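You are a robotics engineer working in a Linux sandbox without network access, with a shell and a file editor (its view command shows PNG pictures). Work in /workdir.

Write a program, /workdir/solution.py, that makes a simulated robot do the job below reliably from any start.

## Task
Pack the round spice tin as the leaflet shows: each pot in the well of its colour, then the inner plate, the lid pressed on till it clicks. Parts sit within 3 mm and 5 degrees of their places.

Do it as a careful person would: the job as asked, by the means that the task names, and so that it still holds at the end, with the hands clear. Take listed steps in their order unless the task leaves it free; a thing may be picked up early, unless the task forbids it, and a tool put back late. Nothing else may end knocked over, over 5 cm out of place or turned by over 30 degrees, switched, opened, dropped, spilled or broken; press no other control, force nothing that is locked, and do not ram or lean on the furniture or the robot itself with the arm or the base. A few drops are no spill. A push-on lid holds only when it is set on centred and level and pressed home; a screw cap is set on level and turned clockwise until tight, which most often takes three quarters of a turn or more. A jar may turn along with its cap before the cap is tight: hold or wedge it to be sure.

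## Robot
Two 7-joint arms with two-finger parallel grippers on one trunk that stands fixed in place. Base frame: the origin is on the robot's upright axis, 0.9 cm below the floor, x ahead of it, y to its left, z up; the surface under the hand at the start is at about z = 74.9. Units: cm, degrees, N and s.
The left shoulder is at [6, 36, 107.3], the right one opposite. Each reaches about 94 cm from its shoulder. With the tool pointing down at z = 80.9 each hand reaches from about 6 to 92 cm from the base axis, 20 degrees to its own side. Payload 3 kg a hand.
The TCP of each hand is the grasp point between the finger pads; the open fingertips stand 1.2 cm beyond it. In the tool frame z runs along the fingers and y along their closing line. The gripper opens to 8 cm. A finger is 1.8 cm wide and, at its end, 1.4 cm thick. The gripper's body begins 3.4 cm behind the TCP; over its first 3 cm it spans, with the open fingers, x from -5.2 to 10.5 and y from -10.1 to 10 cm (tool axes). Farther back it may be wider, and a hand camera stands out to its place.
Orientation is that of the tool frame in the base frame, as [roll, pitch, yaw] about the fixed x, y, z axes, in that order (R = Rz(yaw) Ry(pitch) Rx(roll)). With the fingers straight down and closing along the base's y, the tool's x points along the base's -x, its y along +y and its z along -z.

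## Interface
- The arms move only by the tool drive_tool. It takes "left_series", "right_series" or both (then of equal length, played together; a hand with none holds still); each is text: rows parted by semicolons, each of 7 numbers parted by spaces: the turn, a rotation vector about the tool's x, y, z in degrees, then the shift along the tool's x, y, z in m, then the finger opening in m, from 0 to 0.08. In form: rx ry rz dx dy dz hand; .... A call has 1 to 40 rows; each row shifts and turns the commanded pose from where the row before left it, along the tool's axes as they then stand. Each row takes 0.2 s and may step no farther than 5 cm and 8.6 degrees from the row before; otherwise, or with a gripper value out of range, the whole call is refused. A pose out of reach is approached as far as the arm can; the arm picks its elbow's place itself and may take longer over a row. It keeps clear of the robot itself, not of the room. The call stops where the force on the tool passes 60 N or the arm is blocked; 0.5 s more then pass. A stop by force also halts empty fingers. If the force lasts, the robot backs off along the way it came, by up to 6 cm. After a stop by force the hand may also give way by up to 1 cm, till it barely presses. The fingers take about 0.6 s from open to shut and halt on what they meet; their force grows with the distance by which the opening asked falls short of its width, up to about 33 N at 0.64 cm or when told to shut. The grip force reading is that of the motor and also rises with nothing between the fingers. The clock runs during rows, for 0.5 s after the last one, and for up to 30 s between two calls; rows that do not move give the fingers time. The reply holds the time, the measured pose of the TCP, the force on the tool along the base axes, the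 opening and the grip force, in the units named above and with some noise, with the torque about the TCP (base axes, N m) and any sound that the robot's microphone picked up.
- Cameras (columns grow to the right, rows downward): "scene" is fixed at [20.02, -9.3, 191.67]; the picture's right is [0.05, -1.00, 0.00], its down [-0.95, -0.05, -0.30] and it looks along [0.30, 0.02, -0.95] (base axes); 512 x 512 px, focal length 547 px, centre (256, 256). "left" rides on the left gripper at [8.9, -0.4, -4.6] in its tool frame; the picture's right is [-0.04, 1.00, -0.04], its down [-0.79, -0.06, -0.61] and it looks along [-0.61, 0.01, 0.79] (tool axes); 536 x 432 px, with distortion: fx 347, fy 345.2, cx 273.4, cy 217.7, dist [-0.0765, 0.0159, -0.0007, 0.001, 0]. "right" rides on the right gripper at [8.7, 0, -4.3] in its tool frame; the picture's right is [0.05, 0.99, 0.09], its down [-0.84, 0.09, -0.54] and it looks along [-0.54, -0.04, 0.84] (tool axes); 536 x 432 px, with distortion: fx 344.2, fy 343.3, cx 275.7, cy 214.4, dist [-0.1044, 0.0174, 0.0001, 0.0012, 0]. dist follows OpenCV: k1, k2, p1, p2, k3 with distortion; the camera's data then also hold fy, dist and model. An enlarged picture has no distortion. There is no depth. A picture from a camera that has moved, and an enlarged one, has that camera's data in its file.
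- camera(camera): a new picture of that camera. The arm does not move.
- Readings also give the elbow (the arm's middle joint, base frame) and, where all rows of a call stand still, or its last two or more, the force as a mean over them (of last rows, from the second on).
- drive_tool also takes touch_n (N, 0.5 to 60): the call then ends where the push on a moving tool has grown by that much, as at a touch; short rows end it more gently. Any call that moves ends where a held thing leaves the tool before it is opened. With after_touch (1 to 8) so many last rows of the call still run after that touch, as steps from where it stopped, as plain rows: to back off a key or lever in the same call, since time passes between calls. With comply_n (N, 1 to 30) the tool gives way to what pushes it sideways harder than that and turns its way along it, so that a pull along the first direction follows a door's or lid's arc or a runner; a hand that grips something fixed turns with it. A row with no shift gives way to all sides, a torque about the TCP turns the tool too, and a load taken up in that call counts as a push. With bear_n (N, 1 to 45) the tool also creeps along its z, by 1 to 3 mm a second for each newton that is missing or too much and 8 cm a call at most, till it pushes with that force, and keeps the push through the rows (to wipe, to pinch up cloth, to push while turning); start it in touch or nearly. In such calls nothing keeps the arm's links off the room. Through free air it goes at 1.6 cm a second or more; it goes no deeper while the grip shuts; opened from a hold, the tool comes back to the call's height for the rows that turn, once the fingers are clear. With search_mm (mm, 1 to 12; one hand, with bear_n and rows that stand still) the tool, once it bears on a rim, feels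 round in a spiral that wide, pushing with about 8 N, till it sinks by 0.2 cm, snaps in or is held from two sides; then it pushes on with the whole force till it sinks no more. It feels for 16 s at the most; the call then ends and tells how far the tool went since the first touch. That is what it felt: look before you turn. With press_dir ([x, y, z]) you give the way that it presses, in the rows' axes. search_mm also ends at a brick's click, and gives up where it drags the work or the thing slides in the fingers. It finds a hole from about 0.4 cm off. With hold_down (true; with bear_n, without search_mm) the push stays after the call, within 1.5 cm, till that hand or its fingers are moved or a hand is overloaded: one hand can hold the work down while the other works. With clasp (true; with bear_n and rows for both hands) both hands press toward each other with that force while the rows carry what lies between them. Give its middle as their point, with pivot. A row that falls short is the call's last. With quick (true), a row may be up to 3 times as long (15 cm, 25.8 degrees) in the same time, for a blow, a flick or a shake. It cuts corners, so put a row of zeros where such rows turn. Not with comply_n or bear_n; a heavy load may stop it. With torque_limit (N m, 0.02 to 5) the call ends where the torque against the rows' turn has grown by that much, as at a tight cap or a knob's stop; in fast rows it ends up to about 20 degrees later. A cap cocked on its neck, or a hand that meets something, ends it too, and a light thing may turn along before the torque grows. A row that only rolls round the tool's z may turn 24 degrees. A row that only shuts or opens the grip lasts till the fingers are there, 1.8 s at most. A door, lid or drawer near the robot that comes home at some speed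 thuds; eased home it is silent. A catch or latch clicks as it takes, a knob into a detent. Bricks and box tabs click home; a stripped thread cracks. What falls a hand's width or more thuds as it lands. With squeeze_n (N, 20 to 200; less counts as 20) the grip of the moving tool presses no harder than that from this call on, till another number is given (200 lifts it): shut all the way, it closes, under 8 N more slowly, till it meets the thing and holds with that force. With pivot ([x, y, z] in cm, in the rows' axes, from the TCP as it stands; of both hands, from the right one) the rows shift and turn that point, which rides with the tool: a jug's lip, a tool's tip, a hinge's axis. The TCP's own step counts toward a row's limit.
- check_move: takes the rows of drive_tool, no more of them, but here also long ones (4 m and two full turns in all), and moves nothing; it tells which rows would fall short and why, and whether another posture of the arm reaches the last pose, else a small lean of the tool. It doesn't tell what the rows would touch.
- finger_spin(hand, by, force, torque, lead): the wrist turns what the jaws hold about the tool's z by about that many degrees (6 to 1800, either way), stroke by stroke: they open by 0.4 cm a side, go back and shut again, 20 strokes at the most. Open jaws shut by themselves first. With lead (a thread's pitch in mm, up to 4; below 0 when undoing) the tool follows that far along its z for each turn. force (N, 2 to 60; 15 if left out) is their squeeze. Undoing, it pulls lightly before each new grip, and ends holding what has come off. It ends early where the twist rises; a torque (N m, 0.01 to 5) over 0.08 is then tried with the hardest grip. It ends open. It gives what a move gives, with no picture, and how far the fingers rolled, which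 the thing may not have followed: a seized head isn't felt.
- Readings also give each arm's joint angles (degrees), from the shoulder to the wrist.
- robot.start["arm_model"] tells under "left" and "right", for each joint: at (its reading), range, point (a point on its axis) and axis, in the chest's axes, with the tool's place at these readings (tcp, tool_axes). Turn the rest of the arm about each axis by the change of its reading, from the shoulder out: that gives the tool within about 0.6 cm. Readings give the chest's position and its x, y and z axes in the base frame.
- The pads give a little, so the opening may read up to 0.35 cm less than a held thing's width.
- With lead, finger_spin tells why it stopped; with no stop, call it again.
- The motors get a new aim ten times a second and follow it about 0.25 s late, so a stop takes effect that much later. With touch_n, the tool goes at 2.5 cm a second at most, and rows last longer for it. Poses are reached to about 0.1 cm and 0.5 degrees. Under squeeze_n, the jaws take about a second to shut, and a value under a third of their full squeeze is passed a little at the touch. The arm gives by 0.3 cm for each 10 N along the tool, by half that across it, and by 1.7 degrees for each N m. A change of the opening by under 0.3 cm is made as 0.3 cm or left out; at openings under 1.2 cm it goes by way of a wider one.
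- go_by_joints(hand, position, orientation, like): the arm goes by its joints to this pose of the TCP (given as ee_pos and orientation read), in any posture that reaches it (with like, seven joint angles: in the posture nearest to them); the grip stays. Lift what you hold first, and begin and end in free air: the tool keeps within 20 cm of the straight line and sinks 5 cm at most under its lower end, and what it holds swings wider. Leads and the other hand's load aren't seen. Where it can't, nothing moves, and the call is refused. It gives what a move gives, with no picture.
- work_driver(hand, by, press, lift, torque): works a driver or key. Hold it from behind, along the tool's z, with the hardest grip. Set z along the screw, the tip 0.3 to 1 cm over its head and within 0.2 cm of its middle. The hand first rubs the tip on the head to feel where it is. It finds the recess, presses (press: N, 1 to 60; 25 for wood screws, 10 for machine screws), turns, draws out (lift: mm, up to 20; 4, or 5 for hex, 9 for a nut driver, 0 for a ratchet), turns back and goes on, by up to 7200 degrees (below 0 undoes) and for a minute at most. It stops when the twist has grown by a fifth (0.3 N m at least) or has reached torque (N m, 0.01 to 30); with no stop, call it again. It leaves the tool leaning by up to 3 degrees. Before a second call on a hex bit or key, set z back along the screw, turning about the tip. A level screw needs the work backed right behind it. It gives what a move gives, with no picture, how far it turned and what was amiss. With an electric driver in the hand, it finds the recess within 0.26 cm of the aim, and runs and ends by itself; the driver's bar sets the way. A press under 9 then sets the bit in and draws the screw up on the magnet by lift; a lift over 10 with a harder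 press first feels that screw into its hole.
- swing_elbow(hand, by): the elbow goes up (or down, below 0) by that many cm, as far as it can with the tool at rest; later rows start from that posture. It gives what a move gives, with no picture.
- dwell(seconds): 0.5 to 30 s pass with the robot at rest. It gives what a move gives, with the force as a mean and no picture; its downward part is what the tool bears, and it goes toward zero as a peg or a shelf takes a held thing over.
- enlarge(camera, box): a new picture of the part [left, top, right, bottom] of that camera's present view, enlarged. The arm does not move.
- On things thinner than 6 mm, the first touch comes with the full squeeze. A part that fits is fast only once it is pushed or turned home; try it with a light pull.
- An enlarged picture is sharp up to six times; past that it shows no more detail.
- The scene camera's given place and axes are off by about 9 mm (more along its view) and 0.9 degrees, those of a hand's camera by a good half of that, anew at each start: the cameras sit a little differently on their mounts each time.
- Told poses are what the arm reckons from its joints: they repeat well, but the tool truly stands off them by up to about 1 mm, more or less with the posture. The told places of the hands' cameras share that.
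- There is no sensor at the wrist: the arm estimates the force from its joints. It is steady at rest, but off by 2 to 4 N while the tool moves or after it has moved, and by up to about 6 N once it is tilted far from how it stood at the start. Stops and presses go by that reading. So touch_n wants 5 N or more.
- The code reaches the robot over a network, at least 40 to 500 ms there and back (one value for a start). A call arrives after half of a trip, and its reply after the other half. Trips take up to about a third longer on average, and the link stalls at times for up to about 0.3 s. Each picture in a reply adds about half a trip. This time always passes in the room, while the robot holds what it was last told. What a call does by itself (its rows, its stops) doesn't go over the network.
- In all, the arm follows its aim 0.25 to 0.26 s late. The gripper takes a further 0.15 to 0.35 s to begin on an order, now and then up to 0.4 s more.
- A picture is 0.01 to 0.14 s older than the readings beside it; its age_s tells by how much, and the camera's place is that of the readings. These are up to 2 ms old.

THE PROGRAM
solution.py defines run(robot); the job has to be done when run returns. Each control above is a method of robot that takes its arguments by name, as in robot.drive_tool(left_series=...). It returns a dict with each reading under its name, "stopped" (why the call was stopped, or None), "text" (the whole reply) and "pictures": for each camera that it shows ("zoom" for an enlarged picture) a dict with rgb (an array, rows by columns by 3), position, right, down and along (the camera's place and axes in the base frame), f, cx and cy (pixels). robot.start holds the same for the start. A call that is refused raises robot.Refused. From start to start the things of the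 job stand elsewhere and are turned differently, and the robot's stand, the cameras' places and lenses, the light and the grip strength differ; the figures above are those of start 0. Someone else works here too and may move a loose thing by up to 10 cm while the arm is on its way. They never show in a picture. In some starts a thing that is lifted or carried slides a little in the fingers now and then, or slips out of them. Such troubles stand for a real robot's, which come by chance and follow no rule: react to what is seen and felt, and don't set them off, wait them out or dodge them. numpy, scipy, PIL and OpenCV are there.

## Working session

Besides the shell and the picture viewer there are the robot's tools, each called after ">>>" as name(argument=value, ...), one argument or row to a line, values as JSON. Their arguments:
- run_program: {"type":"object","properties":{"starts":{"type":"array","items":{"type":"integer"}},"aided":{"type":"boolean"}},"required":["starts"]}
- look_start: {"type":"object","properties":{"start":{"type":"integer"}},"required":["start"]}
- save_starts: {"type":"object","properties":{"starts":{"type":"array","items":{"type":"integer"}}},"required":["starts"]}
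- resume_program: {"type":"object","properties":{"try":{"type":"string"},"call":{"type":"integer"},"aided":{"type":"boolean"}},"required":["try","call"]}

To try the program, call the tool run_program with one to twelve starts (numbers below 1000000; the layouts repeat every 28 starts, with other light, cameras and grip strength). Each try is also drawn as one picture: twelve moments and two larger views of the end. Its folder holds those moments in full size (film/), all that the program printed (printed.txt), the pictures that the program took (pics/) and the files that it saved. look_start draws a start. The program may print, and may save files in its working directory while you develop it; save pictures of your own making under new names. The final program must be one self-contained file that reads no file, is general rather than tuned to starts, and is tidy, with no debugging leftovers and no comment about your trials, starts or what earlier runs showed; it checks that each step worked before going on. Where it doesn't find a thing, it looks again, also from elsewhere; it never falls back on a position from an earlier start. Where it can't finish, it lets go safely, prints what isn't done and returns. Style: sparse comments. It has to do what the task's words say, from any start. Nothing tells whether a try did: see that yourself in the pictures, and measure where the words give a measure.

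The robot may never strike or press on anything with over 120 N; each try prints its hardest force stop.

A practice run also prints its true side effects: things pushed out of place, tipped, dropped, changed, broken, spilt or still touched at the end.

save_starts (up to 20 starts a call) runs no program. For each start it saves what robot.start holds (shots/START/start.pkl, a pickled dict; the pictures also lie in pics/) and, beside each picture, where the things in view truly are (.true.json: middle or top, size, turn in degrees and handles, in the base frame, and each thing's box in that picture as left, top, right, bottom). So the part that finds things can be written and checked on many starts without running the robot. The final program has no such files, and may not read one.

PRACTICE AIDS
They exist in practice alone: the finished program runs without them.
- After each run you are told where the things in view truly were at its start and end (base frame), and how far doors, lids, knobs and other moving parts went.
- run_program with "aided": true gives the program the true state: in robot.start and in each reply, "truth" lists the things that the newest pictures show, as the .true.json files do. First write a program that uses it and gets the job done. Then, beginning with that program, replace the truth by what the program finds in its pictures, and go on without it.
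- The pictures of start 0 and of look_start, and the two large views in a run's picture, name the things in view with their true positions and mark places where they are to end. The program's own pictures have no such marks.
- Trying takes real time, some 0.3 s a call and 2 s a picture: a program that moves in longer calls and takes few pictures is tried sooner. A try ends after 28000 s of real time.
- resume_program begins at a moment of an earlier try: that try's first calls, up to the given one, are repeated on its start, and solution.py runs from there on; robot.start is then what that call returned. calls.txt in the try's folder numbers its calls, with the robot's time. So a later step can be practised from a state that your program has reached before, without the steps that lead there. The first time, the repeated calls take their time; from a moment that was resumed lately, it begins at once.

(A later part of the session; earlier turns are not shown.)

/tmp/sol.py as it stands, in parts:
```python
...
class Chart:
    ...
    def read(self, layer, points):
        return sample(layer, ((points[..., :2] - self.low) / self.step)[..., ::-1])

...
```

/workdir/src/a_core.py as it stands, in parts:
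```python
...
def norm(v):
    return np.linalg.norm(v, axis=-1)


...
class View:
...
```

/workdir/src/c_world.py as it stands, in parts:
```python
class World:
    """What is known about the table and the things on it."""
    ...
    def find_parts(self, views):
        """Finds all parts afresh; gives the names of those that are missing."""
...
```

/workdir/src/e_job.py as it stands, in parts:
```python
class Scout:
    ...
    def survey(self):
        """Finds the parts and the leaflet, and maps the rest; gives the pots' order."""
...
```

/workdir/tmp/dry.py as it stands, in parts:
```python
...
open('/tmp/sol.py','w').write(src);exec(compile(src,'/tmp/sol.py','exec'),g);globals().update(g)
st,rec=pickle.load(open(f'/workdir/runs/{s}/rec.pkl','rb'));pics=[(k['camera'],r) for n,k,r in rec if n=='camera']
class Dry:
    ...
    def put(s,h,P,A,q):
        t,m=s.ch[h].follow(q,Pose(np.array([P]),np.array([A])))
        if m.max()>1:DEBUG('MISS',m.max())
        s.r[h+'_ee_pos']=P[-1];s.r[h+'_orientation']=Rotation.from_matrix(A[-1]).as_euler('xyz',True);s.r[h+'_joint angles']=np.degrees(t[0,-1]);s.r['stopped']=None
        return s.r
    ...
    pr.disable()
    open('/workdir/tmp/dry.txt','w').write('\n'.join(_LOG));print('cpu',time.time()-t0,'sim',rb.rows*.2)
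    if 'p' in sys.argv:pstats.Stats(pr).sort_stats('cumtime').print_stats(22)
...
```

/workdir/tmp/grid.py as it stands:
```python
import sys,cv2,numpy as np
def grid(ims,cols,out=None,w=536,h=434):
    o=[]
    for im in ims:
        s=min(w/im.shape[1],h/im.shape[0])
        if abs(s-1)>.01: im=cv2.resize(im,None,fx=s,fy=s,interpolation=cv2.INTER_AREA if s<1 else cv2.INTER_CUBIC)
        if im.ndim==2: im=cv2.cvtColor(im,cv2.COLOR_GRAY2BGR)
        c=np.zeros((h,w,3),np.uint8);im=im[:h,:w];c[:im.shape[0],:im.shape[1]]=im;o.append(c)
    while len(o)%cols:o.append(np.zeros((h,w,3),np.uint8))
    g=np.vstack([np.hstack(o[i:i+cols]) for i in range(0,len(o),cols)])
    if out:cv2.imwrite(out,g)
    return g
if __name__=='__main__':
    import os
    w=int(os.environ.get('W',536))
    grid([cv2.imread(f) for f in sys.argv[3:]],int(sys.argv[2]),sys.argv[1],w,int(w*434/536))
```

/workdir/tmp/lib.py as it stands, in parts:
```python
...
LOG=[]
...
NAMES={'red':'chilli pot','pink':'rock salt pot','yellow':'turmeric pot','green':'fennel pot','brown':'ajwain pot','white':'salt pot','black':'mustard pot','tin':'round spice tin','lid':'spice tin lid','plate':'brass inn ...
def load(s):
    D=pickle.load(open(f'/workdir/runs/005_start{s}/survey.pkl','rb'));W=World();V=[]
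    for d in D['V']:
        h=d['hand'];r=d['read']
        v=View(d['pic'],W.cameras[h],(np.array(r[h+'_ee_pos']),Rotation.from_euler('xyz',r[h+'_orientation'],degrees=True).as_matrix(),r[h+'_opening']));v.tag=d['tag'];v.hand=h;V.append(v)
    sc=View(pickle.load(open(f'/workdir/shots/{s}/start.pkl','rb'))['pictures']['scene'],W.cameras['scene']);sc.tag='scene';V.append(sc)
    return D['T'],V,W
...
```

```bash
cd /workdir/tmp; python3 - <<'E'
s=open('dry.py').read()
s=s.replace("pics=[(k['camera'],r) for n,k,r in rec if n=='camera']","""pics=[];acc=dict(st)
for n,k,r in rec:
    acc={**acc,**r}
    if n=='camera':pics.append((k['camera'],acc))""")
open('dry.py','w').write(s)
E
timeout 550 python3 dry.py 010_start8 p 2>&1 | tail -50; grep -v drive dry.txt | head -120
```

```text
cpu 45.51350021362305 sim 458.0
         14294476 function calls (14292848 primitive calls) in 45.483 seconds

   Ordered by: cumulative time
   List reduced from 629 to 22 due to restriction <22>

   ncalls  tottime  percall  cumtime  percall filename:lineno(function)
        1    0.000    0.000   45.320   45.320 /tmp/sol.py:1510(pack)
        1    0.001    0.001   30.080   30.080 /tmp/sol.py:1337(survey)
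       11    0.003    0.000   15.239    1.385 /tmp/sol.py:1526(advance)
        1    0.008    0.008   12.519   12.519 /tmp/sol.py:1352(map_room)
        1    0.000    0.000   10.503   10.503 /tmp/sol.py:898(find_parts)
      320    1.540    0.005    9.611    0.030 /tmp/sol.py:1051(follow)
        5    0.005    0.001    9.447    1.889 /tmp/sol.py:817(__init__)
        5    0.010    0.002    9.093    1.819 /tmp/sol.py:796(heights)
        5    0.473    0.095    9.044    1.809 /tmp/sol.py:778(votes)
       11    0.034    0.003    8.998    0.818 /tmp/sol.py:1556(choose_grip)
   396035    7.821    0.000    7.821    0.000 {method 'reduce' of 'numpy.ufunc' objects}
     8150    1.139    0.000    7.728    0.001 /tmp/sol.py:160(hides)
        5    0.005    0.001    6.979    1.396 /tmp/sol.py:873(calibrate)
       85    0.009    0.000    6.881    0.081 /tmp/sol.py:1193(best)
       85    0.038    0.000    6.648    0.078 /tmp/sol.py:1170(postures)
       62    0.004    0.000    6.153    0.099 /tmp/sol.py:1259(travel)
        9    0.262    0.029    5.487    0.610 /tmp/sol.py:507(adjust)
    82748    3.877    0.000    5.105    0.000 /tmp/sol.py:255(project)
       62    0.215    0.003    5.028    0.081 /tmp/sol.py:1215(route)
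    70140    0.759    0.000    5.028    0.000 /tmp/sol.py:517(misfit)
        1    0.000    0.000    4.660    4.660 /tmp/sol.py:1366(study_tin)
       36    0.090    0.002    4.608    0.128 /tmp/sol.py:388(circles)


  0  route right 0 42.09 8.24 54.00
  0  route left 0 67.53 12.80 52.00
  0  route left 0 0.23 0.00 54.00
  0  route left 0 0.54 0.00 54.00
  0  route left 0 0.30 0.00 50.00
  0  route left 0 0.49 0.00 50.00
  0  route left 0 0.49 0.00 52.00
  0  route left 0 0.68 0.00 54.00
  0  route right 0 0.24 0.00 54.00
  0  route right 0 0.23 0.00 54.00
  0  route right 0 0.54 0.00 54.00
  0  route right 0 0.30 0.00 50.00
  0  route right 0 0.49 0.00 50.00
  0  route right 0 0.49 0.00 52.00
  0  look [62.19 -60.20 81.49] inf
  0  look [62.19 -60.20 81.49] 2.09
  0  route right 0 1.31 0.00 52.51
  0  look [85.92 -34.75 81.49] 2.30
  0  route right 3 0.64 0.00 43.70
  0  look [85.92 -34.75 81.49] 5.59
  0  route right 36 1.21 0.00 42.09
  0  look [77.12 32.88 81.49] 2.11
  0  route right 0 1.11 0.00 54.51
  0  route left 0 0.99 0.00 54.51
  0  look [77.12 32.88 81.49] 1.26
  0  route left 26 0.73 0.00 43.25
  0  look [49.50 49.00 81.49] 1.46
  0  route left 0 0.64 0.00 43.25
  0  look [49.50 49.00 81.49] inf
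  0  look [58.91 -3.29 77.46] 1.72
  0  route left 0 1.55 0.00 43.25
  0  look [58.91 -3.29 77.46] 0.92
  0  route left 0 0.19 0.00 23.25
  0  look [58.91 -3.29 77.46] 1.01
  0  route left 0 1.48 0.00 54.51
  0   posture left [0.84 -28.48 1.48 116.31 0.71 92.16 2.17]
  0  route left 0 1.50 0.00 54.51
  0  look [58.91 -3.29 77.46] 1.46
  0  route left 0 1.50 0.00 54.51
  0  route right 0 1.48 0.00 54.51
  0  look [58.91 -3.29 77.46] 0.75
  0  route right 0 0.25 0.00 21.68
  0  look [58.91 -3.29 77.46] 0.97
  0  route right 0 0.29 0.00 21.68
  0 tin 6 73.51 0.99
  0  look [94.42 -10.78 91.73] 1.33
  0  route right 0 0.78 0.00 44.19
  0 order ['pink', 'red', 'yellow', 'black', 'green', 'white', 'brown'] True
  0 grasp pink 0.67 right -42.41 0.00 1.49 0.00 True
  0  route right 0 1.65 0.00 44.19
  0  route right 29 8.71 0.10 15.58
  0  left -0.00
  0 grasp red 0.69 right -84.59 0.00 1.49 0.00 True
  0  route right 4 1.35 0.00 15.83
  0  route right 35 15.16 0.00 15.58
  0  left -0.00
  0 grasp yellow 13.63 right -67.16 -25.00 1.49 0.37 False
  0  route right 0 0.77 0.00 15.83
  0  relay 7.57 [41.00 -6.00 78.88] -25.00
  0  route right 17 31.43 3.60 15.87
  0 MISS 6.16
  0 MISS 7.96
  0 MISS 7.96
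  0 MISS 5.36
  0 MISS 5.08
  0 MISS 3.75
  0 grasp yellow 0.49 right -4.38 0.00 1.49 0.00 True
  0  route right 29 38.58 7.34 54.49
  0 MISS 2.00
  0  route right 0 1.59 0.00 54.49
  0  route right 26 9.70 0.04 15.58
  0  left -0.00
  0 grasp black 28.27 left -166.12 -8.00 1.49 0.04 False
  0  route right 0 1.74 0.00 54.49
  0   posture right [0.86 -28.48 1.51 116.31 0.72 92.16 2.21]
  0  route left 0 1.97 0.00 54.49
  0  relay 8.76 [47.00 8.00 78.73] -8.00
  0  route left 27 217.95 14.89 15.72
  0 grasp black 0.23 left -34.31 0.00 1.49 0.00 True
  0  route left 26 6.50 1.14 12.91
  0  route left 0 5.11 0.00 15.58
  0  left -0.00
  0 grasp green 0.54 left -31.18 0.00 1.49 0.00 True
  0  route left 0 1.04 0.00 15.82
  0  route left 6 13.95 0.00 15.58
  0  left -0.00
  0 grasp white 0.49 left 16.69 0.00 1.49 0.00 True
  0  route left 0 0.93 0.00 15.83
  0  route left 6 10.12 0.00 15.58
  0  left -0.00
  0 grasp brown 1.33 right 127.14 0.00 1.49 0.00 True
  0  route left 19 13.19 2.11 54.49
  0   posture left [0.84 -28.48 1.48 116.31 0.71 92.16 2.17]
  0  route right 0 1.95 0.00 54.49
  0  route right 4 5.35 0.00 15.58
  0  left -0.00
  0 grasp plate 0.40 right 127.70 0.00 1.79 0.00 True
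  0  route right 0 0.37 0.00 20.16
  0  route right 0 0.90 0.00 20.16
  0  route right 0 10.86 0.00 12.40
  0  look [58.91 -3.29 82.16] 3.18
  0  route left 0 1.08 0.00 54.49
  0  left -0.00
  0 grasp lid 0.32 right 85.17 0.00 2.39 0.00 True
  0  route left 0 1.08 0.00 54.49
  0  route right 0 0.11 0.00 22.55
  0  route right 0 0.83 0.00 22.55
  0  route right 11 10.65 0.00 12.99
  0  look [58.91 -3.29 82.16] 3.18
  0  route left 0 1.08 0.00 54.49
  0  left 0.00
  0  route left 0 1.08 0.00 54.49
  0  route right 0 1.39 0.00 54.49
```

View /workdir/tmp/dry_010_start8.png

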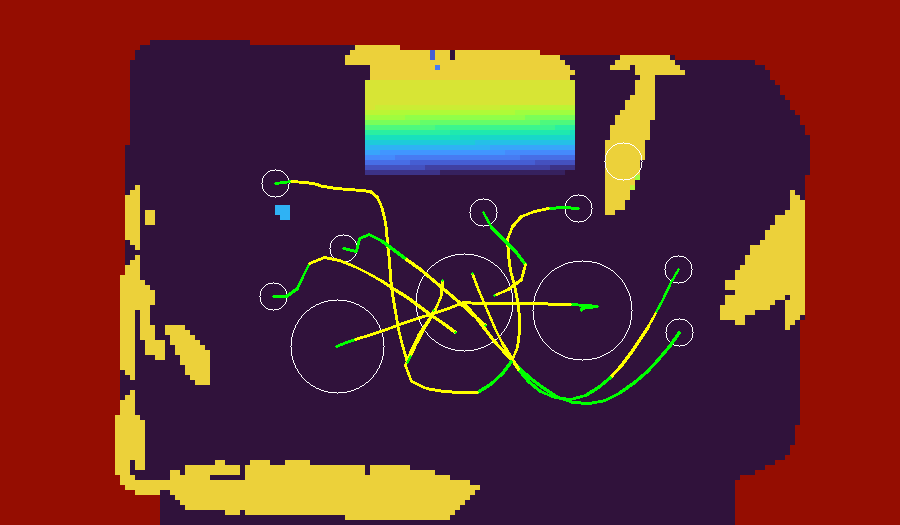

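```bash
cd /workdir; ls runs/010_start8; ls shots | head -40; python3 - <<'E'
import pickle,numpy as np
st,rec=pickle.load(open('/workdir/runs/010_start8/rec.pkl','rb'))
T={t['name']:t for n,k,r in rec[:30] for t in r['truth']}
for n,t in T.items():print(n,t['centre'],t['size'])
print(st['arm_model']['left'])
E
```

```text
calls.txt
film
film.png
log.txt
pics
printed.txt
rec.pkl
solution.py
0
1
10
11
12
13
14
15
16
17
18
19
2
20
21
22
23
24
25
26
27
3
4
5
6
7
8
9
round spice tin [58.9, -3.4, 77.7] [19.9, 19.9, 8.7]
rock salt pot [52.9, -46.5, 76.0] [5.6, 5.6, 5.3]
ajwain pot [77.0, -7.3, 76.0] [5.6, 5.6, 5.3]
chilli pot [65.6, -46.2, 76.0] [5.6, 5.6, 5.3]
turmeric pot [77.8, -26.2, 76.0] [5.6, 5.6, 5.3]
mustard pot [82.7, 34.3, 76.0] [5.6, 5.6, 5.3]
fennel pot [60.1, 34.8, 76.0] [5.6, 5.6, 5.3]
salt pot [69.8, 20.8, 76.0] [5.6, 5.6, 5.3]
brass inner plate [50.2, 22.0, 74.4] [18.9, 18.9, 2.1]
spice tin lid [57.4, -27.0, 75.0] [20.0, 20.0, 3.2]
vacuum flask [87.1, -35.3, 86.6] [7.6, 7.6, 26.5]
{'at': [4.71, -21.49, 6.48, 144.91, 2.89, 56.53, 9.2], 'range': [[-164.0, 164.0], [-99.0, 99.0], [-164.0, 164.0], [6.0, 174.0], [-164.0, 164.0], [-33.0, 179.0], [-209.0, 119.0]], 'point': [[6.0, 36.0, 0.0], [6.0, 36.0, 0.0], [-5.54, 36.95, 29.4], [1.99, 35.4, 32.41], [38.02, 29.16, 18.08], [38.02, 29.16, 18.08], [46.7, 27.76, 7.37]], 'axis': [[0.0, 0.0, -1.0], [0.0822, 0.9966, 0.0], [0.3652, -0.0301, -0.9305], [0.1862, 0.9816, 0.0413], [-0.8232, 0.1329, 0.552], [0.159, 0.9873, -0.0006], [0.0008, 0.0005, 1.0]], 'slides': [False, False, False, False, False, False, False], 'tcp': [46.69, 27.75, -2.63], 'tool_axes': [[-1.0, -0.0009, 0.0008], [-0.0009, 1.0, -0.0005], [-0.0008, -0.0005, -1.0]]}
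```

```bash
cd /workdir/tmp; sed -i "s#open('/workdir/tmp/dry.txt','w')#open(f'/workdir/tmp/dry_{s}.txt','w')#; s#if m.max()>1:DEBUG('MISS',m.max())#if m.max()>1:DEBUG('MISS',m.max(),np.degrees(t[0,m.argmax()]),P[m.argmax()])#" dry.py
for s in 010_start{1,2,3,4,5,6,7,8,9,10,11,12} 009_start0; do echo $s; done | xargs -P2 -I{} sh -c 'timeout 300 python3 dry.py {} 2>&1 | tail -3 | sed "s/^/{} /"'; grep -H MISS dry_0*.txt | head -40
```

```text
010_start1 cpu 49.70504832267761 sim 578.0
010_start2   File "/tmp/sol.py", line 1347, in survey
010_start2     raise Trouble(f"not found: {', '.join(missing) or 'leaflet'}")
010_start2 sol.Trouble: not found: red pot
010_start3 cpu 40.19963884353638 sim 438.0
010_start4 cpu 38.42950224876404 sim 478.20000000000005
010_start5 cpu 38.33081650733948 sim 412.6
010_start6 cpu 49.39727425575256 sim 564.8000000000001
010_start7 cpu 43.02145195007324 sim 434.20000000000005
010_start8 cpu 43.18993282318115 sim 458.0
010_start9   File "/tmp/sol.py", line 1516, in pack
010_start9     raise Trouble(f"the {title(name)} won't go in")
010_start9 sol.Trouble: the yellow pot won't go in
010_start10   File "/tmp/sol.py", line 1516, in pack
010_start10     raise Trouble(f"the {title(name)} won't go in")
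010_start10 sol.Trouble: the yellow pot won't go in
010_start11 cpu 37.958515882492065 sim 521.9
010_start12 cpu 42.289653301239014 sim 526.3000000000001
009_start0 cpu 38.3407883644104 sim 534.3000000000001
dry_010_start10.txt:  0 MISS 7.96 [-159.00 -44.43 156.83 112.49 -32.44 -24.41 39.96] [76.84 35.30 84.77]
dry_010_start10.txt:  0 MISS 7.98 [-159.00 -54.18 153.54 99.49 -42.60 -23.68 54.48] [80.26 35.26 81.35]
dry_010_start10.txt:  0 MISS 6.66 [-159.00 -55.64 151.34 97.37 -46.25 -24.07 59.77] [80.48 35.26 81.13]
dry_010_start10.txt:  0 MISS 4.36 [-159.00 -63.29 144.94 85.92 -58.67 -25.11 79.02] [82.25 35.24 79.36]
dry_010_start10.txt:  0 MISS 2.89 [-159.00 -63.48 142.87 84.96 -61.77 -25.80 83.52] [82.25 35.24 79.99]
dry_010_start10.txt:  0 MISS 4.43 [-129.94 -51.54 127.76 125.43 -43.62 -28.00 70.86] [67.08 27.10 81.86]
dry_010_start6.txt:  0 MISS 1.39 [-39.38 -8.41 66.35 140.59 16.57 30.31 -15.74] [52.34 13.08 98.45]
dry_010_start7.txt:  0 MISS 73.67 [17.15 38.02 39.48 32.98 -159.00 -28.00 -5.98] [43.00 10.00 99.81]
dry_010_start7.txt:  0 MISS 13.99 [-115.49 -27.46 159.00 119.83 11.03 33.38 -204.00] [43.00 10.00 83.33]
dry_010_start7.txt:  0 MISS 16.24 [-117.08 -30.48 159.00 120.00 11.48 29.88 -204.00] [43.00 10.00 80.36]
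dry_010_start7.txt:  0 MISS 16.32 [-117.13 -30.45 159.00 120.04 11.42 29.87 -204.00] [43.00 10.00 80.36]
dry_010_start7.txt:  0 MISS 15.94 [-116.83 -29.78 159.00 120.06 11.30 30.58 -204.00] [43.00 10.00 80.99]
dry_010_start7.txt:  0 MISS 12.75 [-114.59 -24.98 159.00 119.72 10.21 36.10 -204.00] [43.00 10.00 85.65]
dry_010_start8.txt:  0 MISS 6.16 [55.48 18.41 -24.32 141.98 -95.97 5.00 114.00] [42.67 -8.61 81.38]
dry_010_start8.txt:  0 MISS 7.96 [44.61 19.99 -9.20 140.18 -100.36 9.34 114.00] [41.00 -6.00 79.88]
dry_010_start8.txt:  0 MISS 7.96 [41.20 20.06 -5.77 140.14 -100.91 10.38 114.00] [41.00 -6.00 79.74]
dry_010_start8.txt:  0 MISS 5.36 [-2.56 26.32 37.69 141.18 -105.31 26.04 114.00] [41.00 -6.00 78.98]
dry_010_start8.txt:  0 MISS 5.08 [-5.15 27.22 40.23 141.32 -105.57 27.31 114.00] [41.00 -6.00 78.98]
dry_010_start8.txt:  0 MISS 3.75 [-12.89 27.09 48.34 143.36 -103.93 29.77 114.00] [40.41 -6.06 80.25]
dry_010_start8.txt:  0 MISS 2.00 [-12.31 -12.03 53.72 156.45 -21.64 11.79 56.95] [41.05 -6.65 93.86]
```

```bash
cd /workdir/tmp; for s in 9 10 7; do echo == $s; grep -E "grasp|relay|TROUBLE" dry_010_start$s.txt | head -24; done; grep -B8 -m1 MISS dry_010_start7.txt | cut -c1-150; grep -c MISS dry_0*.txt; python3 - <<'E'
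import cv2,numpy as np
from grid import grid
ims=[]
for s in ['009_start0']+['010_start%d'%k for k in (1,3,4,5,6,7,11,12)]:
    im=cv2.imread(f'dry_{s}.png');cv2.putText(im,s,(10,25),0,.8,(255,255,255),2);ims.append(cv2.resize(im,(600,350),interpolation=cv2.INTER_AREA))
cv2.imwrite('g.png',np.vstack([np.hstack(ims[k:k+3]) for k in (0,3,6)]))
E
```

```text
== 9
  0 grasp pink 14.49 right 120.48 55.00 1.39 1.71 False
  0  relay 3.23 [47.00 -10.00 79.89] 55.00
  0 grasp pink 0.09 right 77.39 0.00 1.39 0.00 True
  0 grasp black 111.42 left -32.86 -25.00 1.39 4.37 False
  0  relay 3.97 [50.92 10.17 80.34] -25.00
  0 grasp black 0.83 right 60.64 0.00 1.39 0.00 True
  0 grasp white 2.41 right -11.42 0.00 1.39 0.00 True
  0 grasp brown 14.16 right 146.17 45.00 1.39 1.17 False
  0  relay 4.38 [51.00 -6.00 79.95] 45.00
  0 grasp brown 0.19 right 78.70 0.00 1.39 0.00 True
  0 grasp green 1.15 right -82.87 0.00 1.39 0.00 True
  0 grasp red 1.59 left 49.70 0.00 1.39 0.00 True
  0 grasp yellow 25.89 left 0.07 -35.00 1.39 3.34 False
  0  relay 2.72 [75.59 17.32 80.31] -25.00
  0 grasp yellow 315.83 right 133.04 -90.00 5.18 44.00 False
  0 TROUBLE yellow the fingers missed it
  0 grasp yellow 248.29 right 132.97 -90.00 5.18 44.00 False
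  0 TROUBLE yellow the fingers missed it
  0 grasp yellow 253.96 right 133.08 -90.00 5.18 44.00 False
  0 TROUBLE yellow the fingers missed it
  0 grasp yellow 260.36 right 133.04 -90.00 5.18 44.00 False
  0 TROUBLE yellow the fingers missed it
  0 grasp yellow 271.39 right 133.01 -90.00 5.18 44.00 False
  0 TROUBLE yellow the fingers missed it
== 10
  0 grasp brown 13.33 right -13.44 -25.00 1.42 0.37 False
  0  relay 2.66 [75.00 -56.00 79.36] -25.00
  0 grasp brown 0.10 right -16.17 0.00 1.42 0.00 True
  0 grasp red 13.29 left 27.86 -25.00 1.42 0.37 False
  0  relay 2.88 [55.00 -2.00 79.36] -25.00
  0 grasp red 0.64 right 49.74 0.00 1.42 0.00 True
  0 grasp black 5.30 left 58.41 0.00 1.42 0.00 True
  0 grasp white 0.82 right -0.83 0.00 1.42 0.00 True
  0 grasp yellow 96.46 left -0.58 -45.00 1.42 6.41 False
  0  relay 4.25 [46.78 3.84 79.92] -25.00
  0 grasp yellow 132.01 right -24.03 135.00 5.29 44.13 False
  0 TROUBLE yellow the fingers missed it
  0 grasp yellow 340.67 right 148.03 -110.00 5.29 44.18 False
  0 TROUBLE yellow the fingers missed it
  0 grasp yellow 163.66 right -24.17 135.00 5.29 44.12 False
  0 TROUBLE yellow the fingers missed it
  0 grasp yellow 422.87 right 148.70 -110.00 5.29 44.18 False
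  0 TROUBLE yellow the fingers missed it
  0 grasp yellow 221.19 right -9.95 120.00 5.29 44.11 False
  0 TROUBLE yellow the fingers missed it
  0 grasp yellow 155.38 right -25.11 135.00 5.29 44.17 False
  0 TROUBLE yellow the fingers missed it
  0 grasp yellow 140.80 right -23.10 135.00 5.29 44.13 False
  0 TROUBLE yellow the fingers missed it
== 7
  0 grasp green 15.05 right 189.22 45.00 1.56 1.17 False
  0  relay 14.68 [43.00 10.00 80.61] 45.00
  0 grasp green 2.83 right 261.20 0.00 1.56 0.00 True
  0 grasp white 0.59 right -1.58 0.00 1.56 0.00 True
  0 grasp black 0.46 right -2.30 0.00 1.56 0.00 True
  0 grasp pink 0.99 right -75.65 0.00 1.56 0.00 True
  0 grasp yellow 0.76 left -11.05 0.00 1.56 0.00 True
  0 grasp brown 0.83 left 66.27 0.00 1.56 0.00 True
  0 grasp red 3.97 left 114.06 0.00 1.56 0.00 True
  0 grasp plate 0.36 left -43.40 0.00 1.88 0.00 True
  0 grasp lid 0.31 right 33.49 0.00 2.50 0.00 True
  0   drive right 37 [43.00 10.00 83.11] [0.00 -0.00 -0.00] [0.00 0.00 0.00] 1.56
  0   drive right 4 [43.00 10.00 81.61] [0.00 0.00 0.00] [0.00 0.00 0.00] 1.56
  0   drive right 13 [43.00 10.00 80.61] [0.00 0.00 0.80] [0.00 0.00 0.00] 1.56
  0   drive right 1 [43.00 10.00 80.71] [-0.00 0.00 -0.00] [0.00 0.00 0.00] 1.56
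  0   drive right 3 [43.00 10.00 80.71] [0.00 0.00 0.00] [0.00 0.00 0.00] 2.56
  0   drive right 6 [42.62 5.07 85.66] [-0.00 -0.00 -0.00] [0.00 0.00 0.00] 2.56
  0 grasp green 2.83 right 261.20 0.00 1.56 0.00 True
  0  route right 2 4.49 0.37 28.69
  0 MISS 73.67 [17.15 38.02 39.48 32.98 -159.00 -28.00 -5.98] [43.00 10.00 99.81]
dry_009_start0.txt:0
dry_010_start1.txt:0
dry_010_start10.txt:6
dry_010_start11.txt:0
dry_010_start12.txt:0
dry_010_start2.txt:0
dry_010_start3.txt:0
dry_010_start4.txt:0
dry_010_start5.txt:0
dry_010_start6.txt:1
dry_010_start7.txt:6
dry_010_start8.txt:7
dry_010_start9.txt:0
```

View /workdir/tmp/g.png

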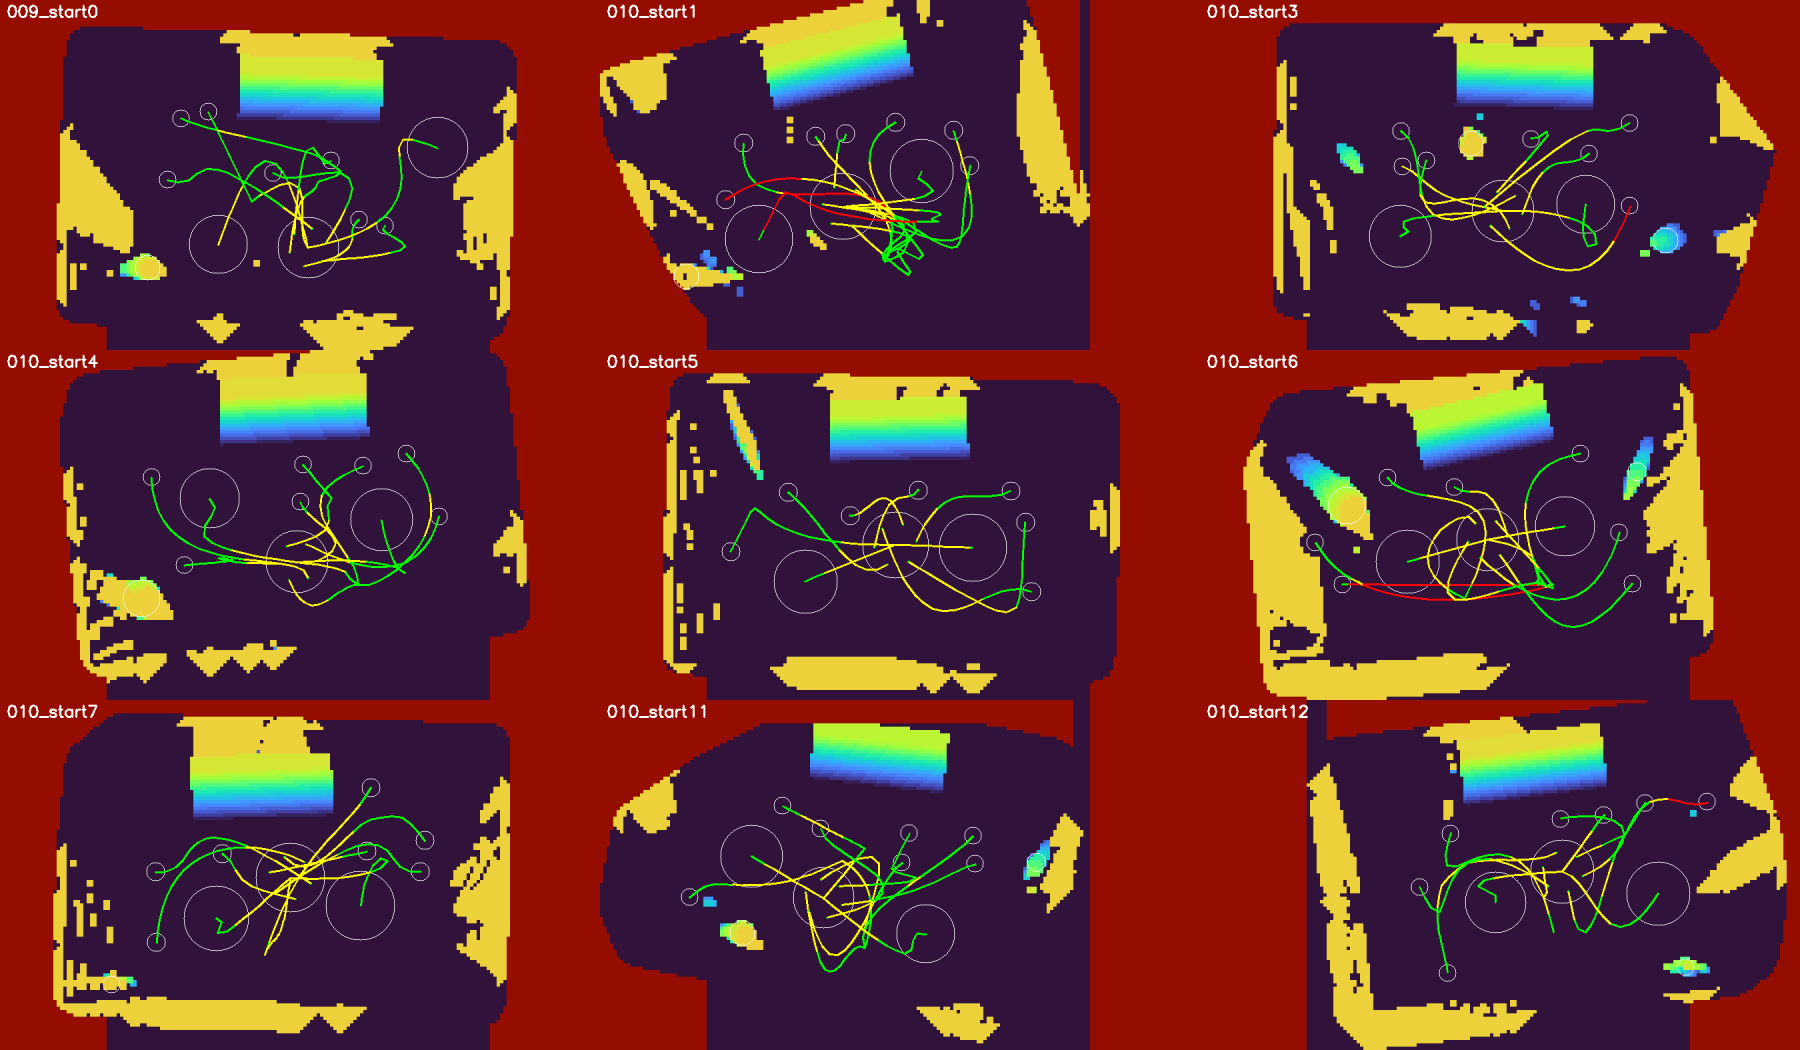

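```bash
cd /workdir/tmp; cat lib.py t1.py; ls ../runs | tr '\n' ' '; ls ../runs/005_start3
```

```text
import sys,glob,pickle,time,os
os.environ['OMP_NUM_THREADS']='1';os.environ['OPENBLAS_NUM_THREADS']='1'
sys.path[:0]=['/workdir/tmp']
from grid import grid
LOG=[]
def DEBUG(*a):LOG.append(a)
def ERR(p):return None
def HEARD(r):return None
for f in sorted(glob.glob('/workdir/src/*.py')):exec(compile(open(f).read(),f,'exec'))
np.set_printoptions(precision=2,suppress=True,linewidth=170)
NAMES={'red':'chilli pot','pink':'rock salt pot','yellow':'turmeric pot','green':'fennel pot','brown':'ajwain pot','white':'salt pot','black':'mustard pot','tin':'round spice tin','lid':'spice tin lid','plate':'brass inner plate'}
def load(s):
    D=pickle.load(open(f'/workdir/runs/005_start{s}/survey.pkl','rb'));W=World();V=[]
    for d in D['V']:
        h=d['hand'];r=d['read']
        v=View(d['pic'],W.cameras[h],(np.array(r[h+'_ee_pos']),Rotation.from_euler('xyz',r[h+'_orientation'],degrees=True).as_matrix(),r[h+'_opening']));v.tag=d['tag'];v.hand=h;V.append(v)
    sc=View(pickle.load(open(f'/workdir/shots/{s}/start.pkl','rb'))['pictures']['scene'],W.cameras['scene']);sc.tag='scene';V.append(sc)
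    return D['T'],V,W
STARTS=[int(a) for a in sys.argv[1:] if a.isdigit()] or (0,1,3,8,10,12,13,14,17,21)
from lib import *
cal=pickle.load(open('/workdir/tmp/cal0.pkl','rb'));COL={}
for s in STARTS:
    T,V,W=load(s);t0=time.time();S=[v for v in V if v.tag=='survey']
    for v in S:v.mask_fingers(1.)
    seen=[(v,p) for v in S for p in find_discs(v,W.table)]
    bad=[(p.name,p.pos) for v,p in seen if norm(p.pos[:2]-T[NAMES[p.name]]['centre'][:2])>3]
    W.locate_discs(seen);t1=time.time();z1=W.table
    for v in V:v.mask_fingers()
    W.calibrate(S,W.things,(1.,.5),False);W.balance_colours(S)
    W.parts['tin']=turn_of_wells(S,W.parts['tin']);W.calibrate(S,W.things,(.4,));t2=time.time()
    LOG.clear();P=find_pots(S,W.table,W.scale,W.things,Chart(.25));W.parts.update(P);t3=time.time()
    tr=[l for l in LOG if norm(l[0].pos[:2]-T[NAMES[l[0].name]]['centre'][:2])<1];fa=[l for l in LOG if not any(l is t for t in tr)]
    for l in tr:COL.setdefault(l[0].name,[]).append(l[5])
    W.calibrate(S,W.things,(0,0),keep=True)
    try:W.wells=name_wells(S,W.parts['tin'])
    except Trouble:print('WELLS',LOG[-1])
    E=np.array([p.pos[:2]-T[NAMES[n]]['centre'][:2] for n,p in W.parts.items()])
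    tt=T['round spice tin']
    print(s,[sum(p.name==n for v,p in seen) for n in('tin','plate','lid')],bad,len(P),'dz %.2f %.2f dS %.3f yaw %.1f'%(z1-tt['foot_top_z'][0],W.table-tt['foot_top_z'][0],W.scale-tt['size'][0]/20,(np.degrees(W.parts['tin'].spin[2])-tt['yaw']+30)%60-30),E.mean(0),abs(E).max(0),'t %.1f %.1f %.1f %.1f'%(t1-t0,t2-t1,t3-t2,time.time()-t3))
    w=min(tr,key=lambda l:l[4]);print('   worst true',w[0].name,np.array(w[1:5]),'best false',[(l[0].name,l[0].pos[:2],np.array(l[1:5])) for l in sorted(fa,key=lambda l:-l[4])[:1]],LOG[-1][0].max().round(2))
    pickle.dump((W,V,T),open(f'/workdir/tmp/w{s}.pkl','wb'))
for n,c in COL.items():print(n,np.median(c,0),shade(c).std(0))
003_start0 004_start12 004_start3 005_start0 005_start1 005_start10 005_start12 005_start13 005_start14 005_start17 005_start21 005_start3 005_start8 006_start0 007_start0 008_start0 009_start0 010_start1 010_start10 010_start11 010_start12 010_start2 010_start3 010_start4 010_start5 010_start6 010_start7 010_start8 010_start9 011_start0 calls.txt
film
film.png
pics
printed.txt
solution.py
survey.pkl
```

```bash
cd /workdir/tmp; rm -f w*.pkl; python3 - <<'E'
s=open('lib.py').read()
i=s.index('def load')
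s=s[:i]+'''def mk(pic,W,h,r):
    v=View(pic,W.cameras[h],(np.array(r[h+'_ee_pos']),Rotation.from_euler('xyz',r[h+'_orientation'],degrees=True).as_matrix(),r[h+'_opening']));v.hand=h;return v
def load(s):
    "truth at the start, views (the first 12 are the look round), world"
    W=World();V=[]
    if s.startswith('005'):
        D=pickle.load(open(f'/workdir/runs/{s}/survey.pkl','rb'))
        return D['T'],[mk(d['pic'],W,d['hand'],d['read']) for d in D['V'] if d['tag']=='survey'],W
    st,rec=pickle.load(open(f'/workdir/runs/{s}/rec.pkl','rb'));acc=dict(st);T={}
    for k,(n,kw,r) in enumerate(rec):
        acc={**acc,**r}
        for t in r.get('truth') or []:T.setdefault(t['name'],t)
        if n=='camera':v=mk(r['pictures'][kw['camera']],W,kw['camera'],acc);v.call=k+1;v.truth={t['name']:t for t in r.get('truth') or []};V.append(v)
    return T,V[2:],W
RUNS=[a for a in sys.argv[1:] if 'start' in a]
'''
open('lib.py','w').write(s)
open('t1.py','w').write('''from lib import *
for s in RUNS:
    T,V,W=load(s);t0=time.time();LOG.clear();miss=W.find_parts(V[:12])
    L=[l for l in LOG if isinstance(l[0],Part)]
    tr=[l for l in L if norm(l[0].pos[:2]-T[NAMES[l[0].name]]['centre'][:2])<1];fa=[l for l in L if not any(l is t for t in tr)]
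    E=np.array([p.pos[:2]-T[NAMES[n]]['centre'][:2] for n,p in W.parts.items()]);tt=T['round spice tin']
    w=min(tr,key=lambda l:l[4])
    print(s,miss,'dz %.2f dS %.3f'%(W.table-tt['foot_top_z'][0],W.scale-tt['size'][0]/20),abs(E).max(0),'worst',w[0].name,np.array(w[1:5]),'false',[(l[0].name,l[0].pos[:2].round(),np.array(l[1:5])) for l in sorted(fa,key=lambda l:-l[4])[:1]],[T[NAMES[m.split()[0]]]['centre'] for m in miss])
''')
E
(cd ../runs; ls -d 005* 009* 010*) | xargs -P2 -n6 python3 t1.py
```

```text
005_start0 [] dz -0.17 dS -0.004 [0.12 0.13] worst green [0.74 0.79 0.06 1.41] false [('black', array([ 28., -61.]), array([0.31, 0.4 , 0.04, 0.63]))] []
005_start1 [] dz 0.13 dS -0.004 [0.13 0.06] worst pink [0.75 0.72 0.04 1.38] false [('white', array([38., 64.]), array([0.37, 0.51, 0.19, 0.49]))] []
005_start10 [] dz 0.12 dS -0.005 [0.27 0.32] worst brown [0.72 0.72 0.09 1.26] false [('black', array([22.,  8.]), array([0.21, 0.31, 0.06, 0.39]))] []
005_start12 [] dz -0.04 dS 0.000 [0.18 0.11] worst green [0.7  0.7  0.04 1.32] false [('white', array([89.,  7.]), array([0.25, 0.42, 0.1 , 0.47]))] []
005_start13 [] dz -0.04 dS -0.000 [0.15 0.08] worst white [0.81 0.64 0.04 1.38] false [('brown', array([112.,  -4.]), array([0.33, 0.45, 0.15, 0.48]))] []
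005_start14 [] dz -0.01 dS -0.001 [0.13 0.08] worst yellow [0.82 0.75 0.1  1.36] false [('white', array([ 57., -73.]), array([0.52, 0.24, 0.05, 0.65]))] []
005_start17 [] dz 0.12 dS -0.002 [0.08 0.18] worst red [0.79 0.71 0.06 1.38] false [('white', array([98., 12.]), array([0.28, 0.31, 0.04, 0.51]))] []
005_start21 [] dz -0.02 dS -0.002 [0.16 0.16] worst brown [0.67 0.73 0.07 1.26] false [('white', array([88.,  8.]), array([0.3 , 0.35, 0.14, 0.38]))] []
005_start3 [] dz -0.02 dS -0.003 [0.12 0.09] worst green [0.71 0.8  0.07 1.37] false [('white', array([ 41., -21.]), array([0.54, 0.27, 0.11, 0.59]))] []
005_start8 [] dz 0.09 dS -0.001 [0.09 0.19] worst red [0.8  0.72 0.1  1.34] false [('white', array([87.,  1.]), array([0.35, 0.32, 0.09, 0.49]))] []
009_start0 [] dz -0.08 dS -0.004 [0.1  0.14] worst brown [0.73 0.78 0.05 1.41] false [('black', array([ 28., -61.]), array([0.29, 0.38, 0.06, 0.55]))] []
010_start1 [] dz 0.16 dS -0.004 [0.1  0.06] worst white [0.87 0.75 0.16 1.29] false [('white', array([95., 23.]), array([0.25, 0.35, 0.09, 0.43]))] []
010_start5 [] dz 0.01 dS 0.000 [0.14 0.2 ] worst black [0.78 0.86 0.1  1.44] false [('brown', array([90., 15.]), array([0.43, 0.39, 0.16, 0.51]))] []
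010_start6 [] dz 0.05 dS -0.002 [0.09 0.09] worst green [0.77 0.79 0.14 1.29] false [('pink', array([108.,  19.]), array([0.56, 0.51, 0.22, 0.62]))] []
010_start7 [] dz 0.02 dS -0.001 [0.1  0.05] worst yellow [0.86 0.75 0.11 1.39] false [('white', array([89., 16.]), array([0.33, 0.36, 0.12, 0.46]))] []
010_start8 [] dz 0.09 dS -0.000 [0.09 0.19] worst red [0.82 0.74 0.1  1.35] false [('white', array([87.,  1.]), array([0.31, 0.31, 0.07, 0.49]))] []
010_start9 [] dz 0.09 dS -0.000 [0.07 0.07] worst brown [0.74 0.8  0.05 1.45] false [('white', array([92., 16.]), array([0.26, 0.42, 0.05, 0.57]))] []
010_start10 [] dz 0.14 dS -0.005 [0.26 0.34] worst brown [0.72 0.71 0.09 1.25] false [('white', array([100., -15.]), array([0.24, 0.37, 0.09, 0.43]))] []
010_start11 [] dz -0.02 dS -0.004 [0.2  0.12] worst brown [0.78 0.68 0.06 1.34] false [('white', array([99.,  2.]), array([0.23, 0.38, 0.05, 0.5 ]))] []
010_start12 [] dz -0.04 dS 0.001 [0.17 0.13] worst green [0.68 0.7  0.03 1.32] false [('brown', array([ 44., -72.]), array([0.69, 0.27, 0.08, 0.8 ]))] []
010_start2 ['red pot'] dz -0.11 dS -0.000 [0.08 0.06] worst red [0.71 0.62 0.22 0.88] false [('white', array([ 92., -15.]), array([0.31, 0.31, 0.07, 0.48]))] [[44.9, -61.0, 76.4]]
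010_start3 [] dz 0.05 dS -0.003 [0.11 0.07] worst brown [0.74 0.75 0.06 1.38] false [('white', array([ 41., -21.]), array([0.53, 0.25, 0.1 , 0.58]))] []
010_start4 [] dz -0.10 dS 0.001 [0.13 0.06] worst red [0.83 0.75 0.08 1.41] false [('white', array([ 53., -66.]), array([0.41, 0.25, 0.02, 0.63]))] []
```

```bash
cd /workdir/tmp; cat grid.py; cat > a.py <<'E'
from lib import *
T,V,W=load('010_start2');W.find_parts(V[:12])
print([(l[0].name,l[0].pos,l[5]) for l in LOG if isinstance(l[0],Part) and l[4]>.7],[c.gain for c in W.cameras.values()])
grid([v.rgb.astype(np.uint8)[...,::-1] for v in V[6:12]],3,'g.png',536,432)
E
python3 a.py
```

```text
import sys,cv2,numpy as np
def grid(ims,cols,out=None,w=536,h=434):
    o=[]
    for im in ims:
        s=min(w/im.shape[1],h/im.shape[0])
        if abs(s-1)>.01: im=cv2.resize(im,None,fx=s,fy=s,interpolation=cv2.INTER_AREA if s<1 else cv2.INTER_CUBIC)
        if im.ndim==2: im=cv2.cvtColor(im,cv2.COLOR_GRAY2BGR)
        c=np.zeros((h,w,3),np.uint8);im=im[:h,:w];c[:im.shape[0],:im.shape[1]]=im;o.append(c)
    while len(o)%cols:o.append(np.zeros((h,w,3),np.uint8))
    g=np.vstack([np.hstack(o[i:i+cols]) for i in range(0,len(o),cols)])
    if out:cv2.imwrite(out,g)
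    return g
if __name__=='__main__':
    import os
    w=int(os.environ.get('W',536))
    grid([cv2.imread(f) for f in sys.argv[3:]],int(sys.argv[2]),sys.argv[1],w,int(w*434/536))
[('yellow', array([77.58,  6.76, 73.59]), array([179.  , 135.04,   8.17], dtype=float32)), ('pink', array([ 81.17, -37.06,  73.59]), array([191.97, 106.42, 146.02], dtype=float32)), ('brown', array([ 93.64, -39.2 ,  73.59]), array([97.68, 57.65, 37.64], dtype=float32)), ('green', array([ 59.66, -65.53,  73.59]), array([ 58.93, 138.49,  54.55], dtype=float32)), ('white', array([ 78.06, -19.67,  73.59]), array([178.5 , 176.54, 175.78], dtype=float32)), ('red', array([ 44.86, -61.04,  73.56]), array([196.24,  67.83,  77.15], dtype=float32)), ('black', array([75.47, 14.88, 73.59]), array([33.84, 34.23, 34.37], dtype=float32))] [array([0.95, 1.02, 1.03], dtype=float32), array([0.95, 0.96, 1.1 ], dtype=float32)]
```

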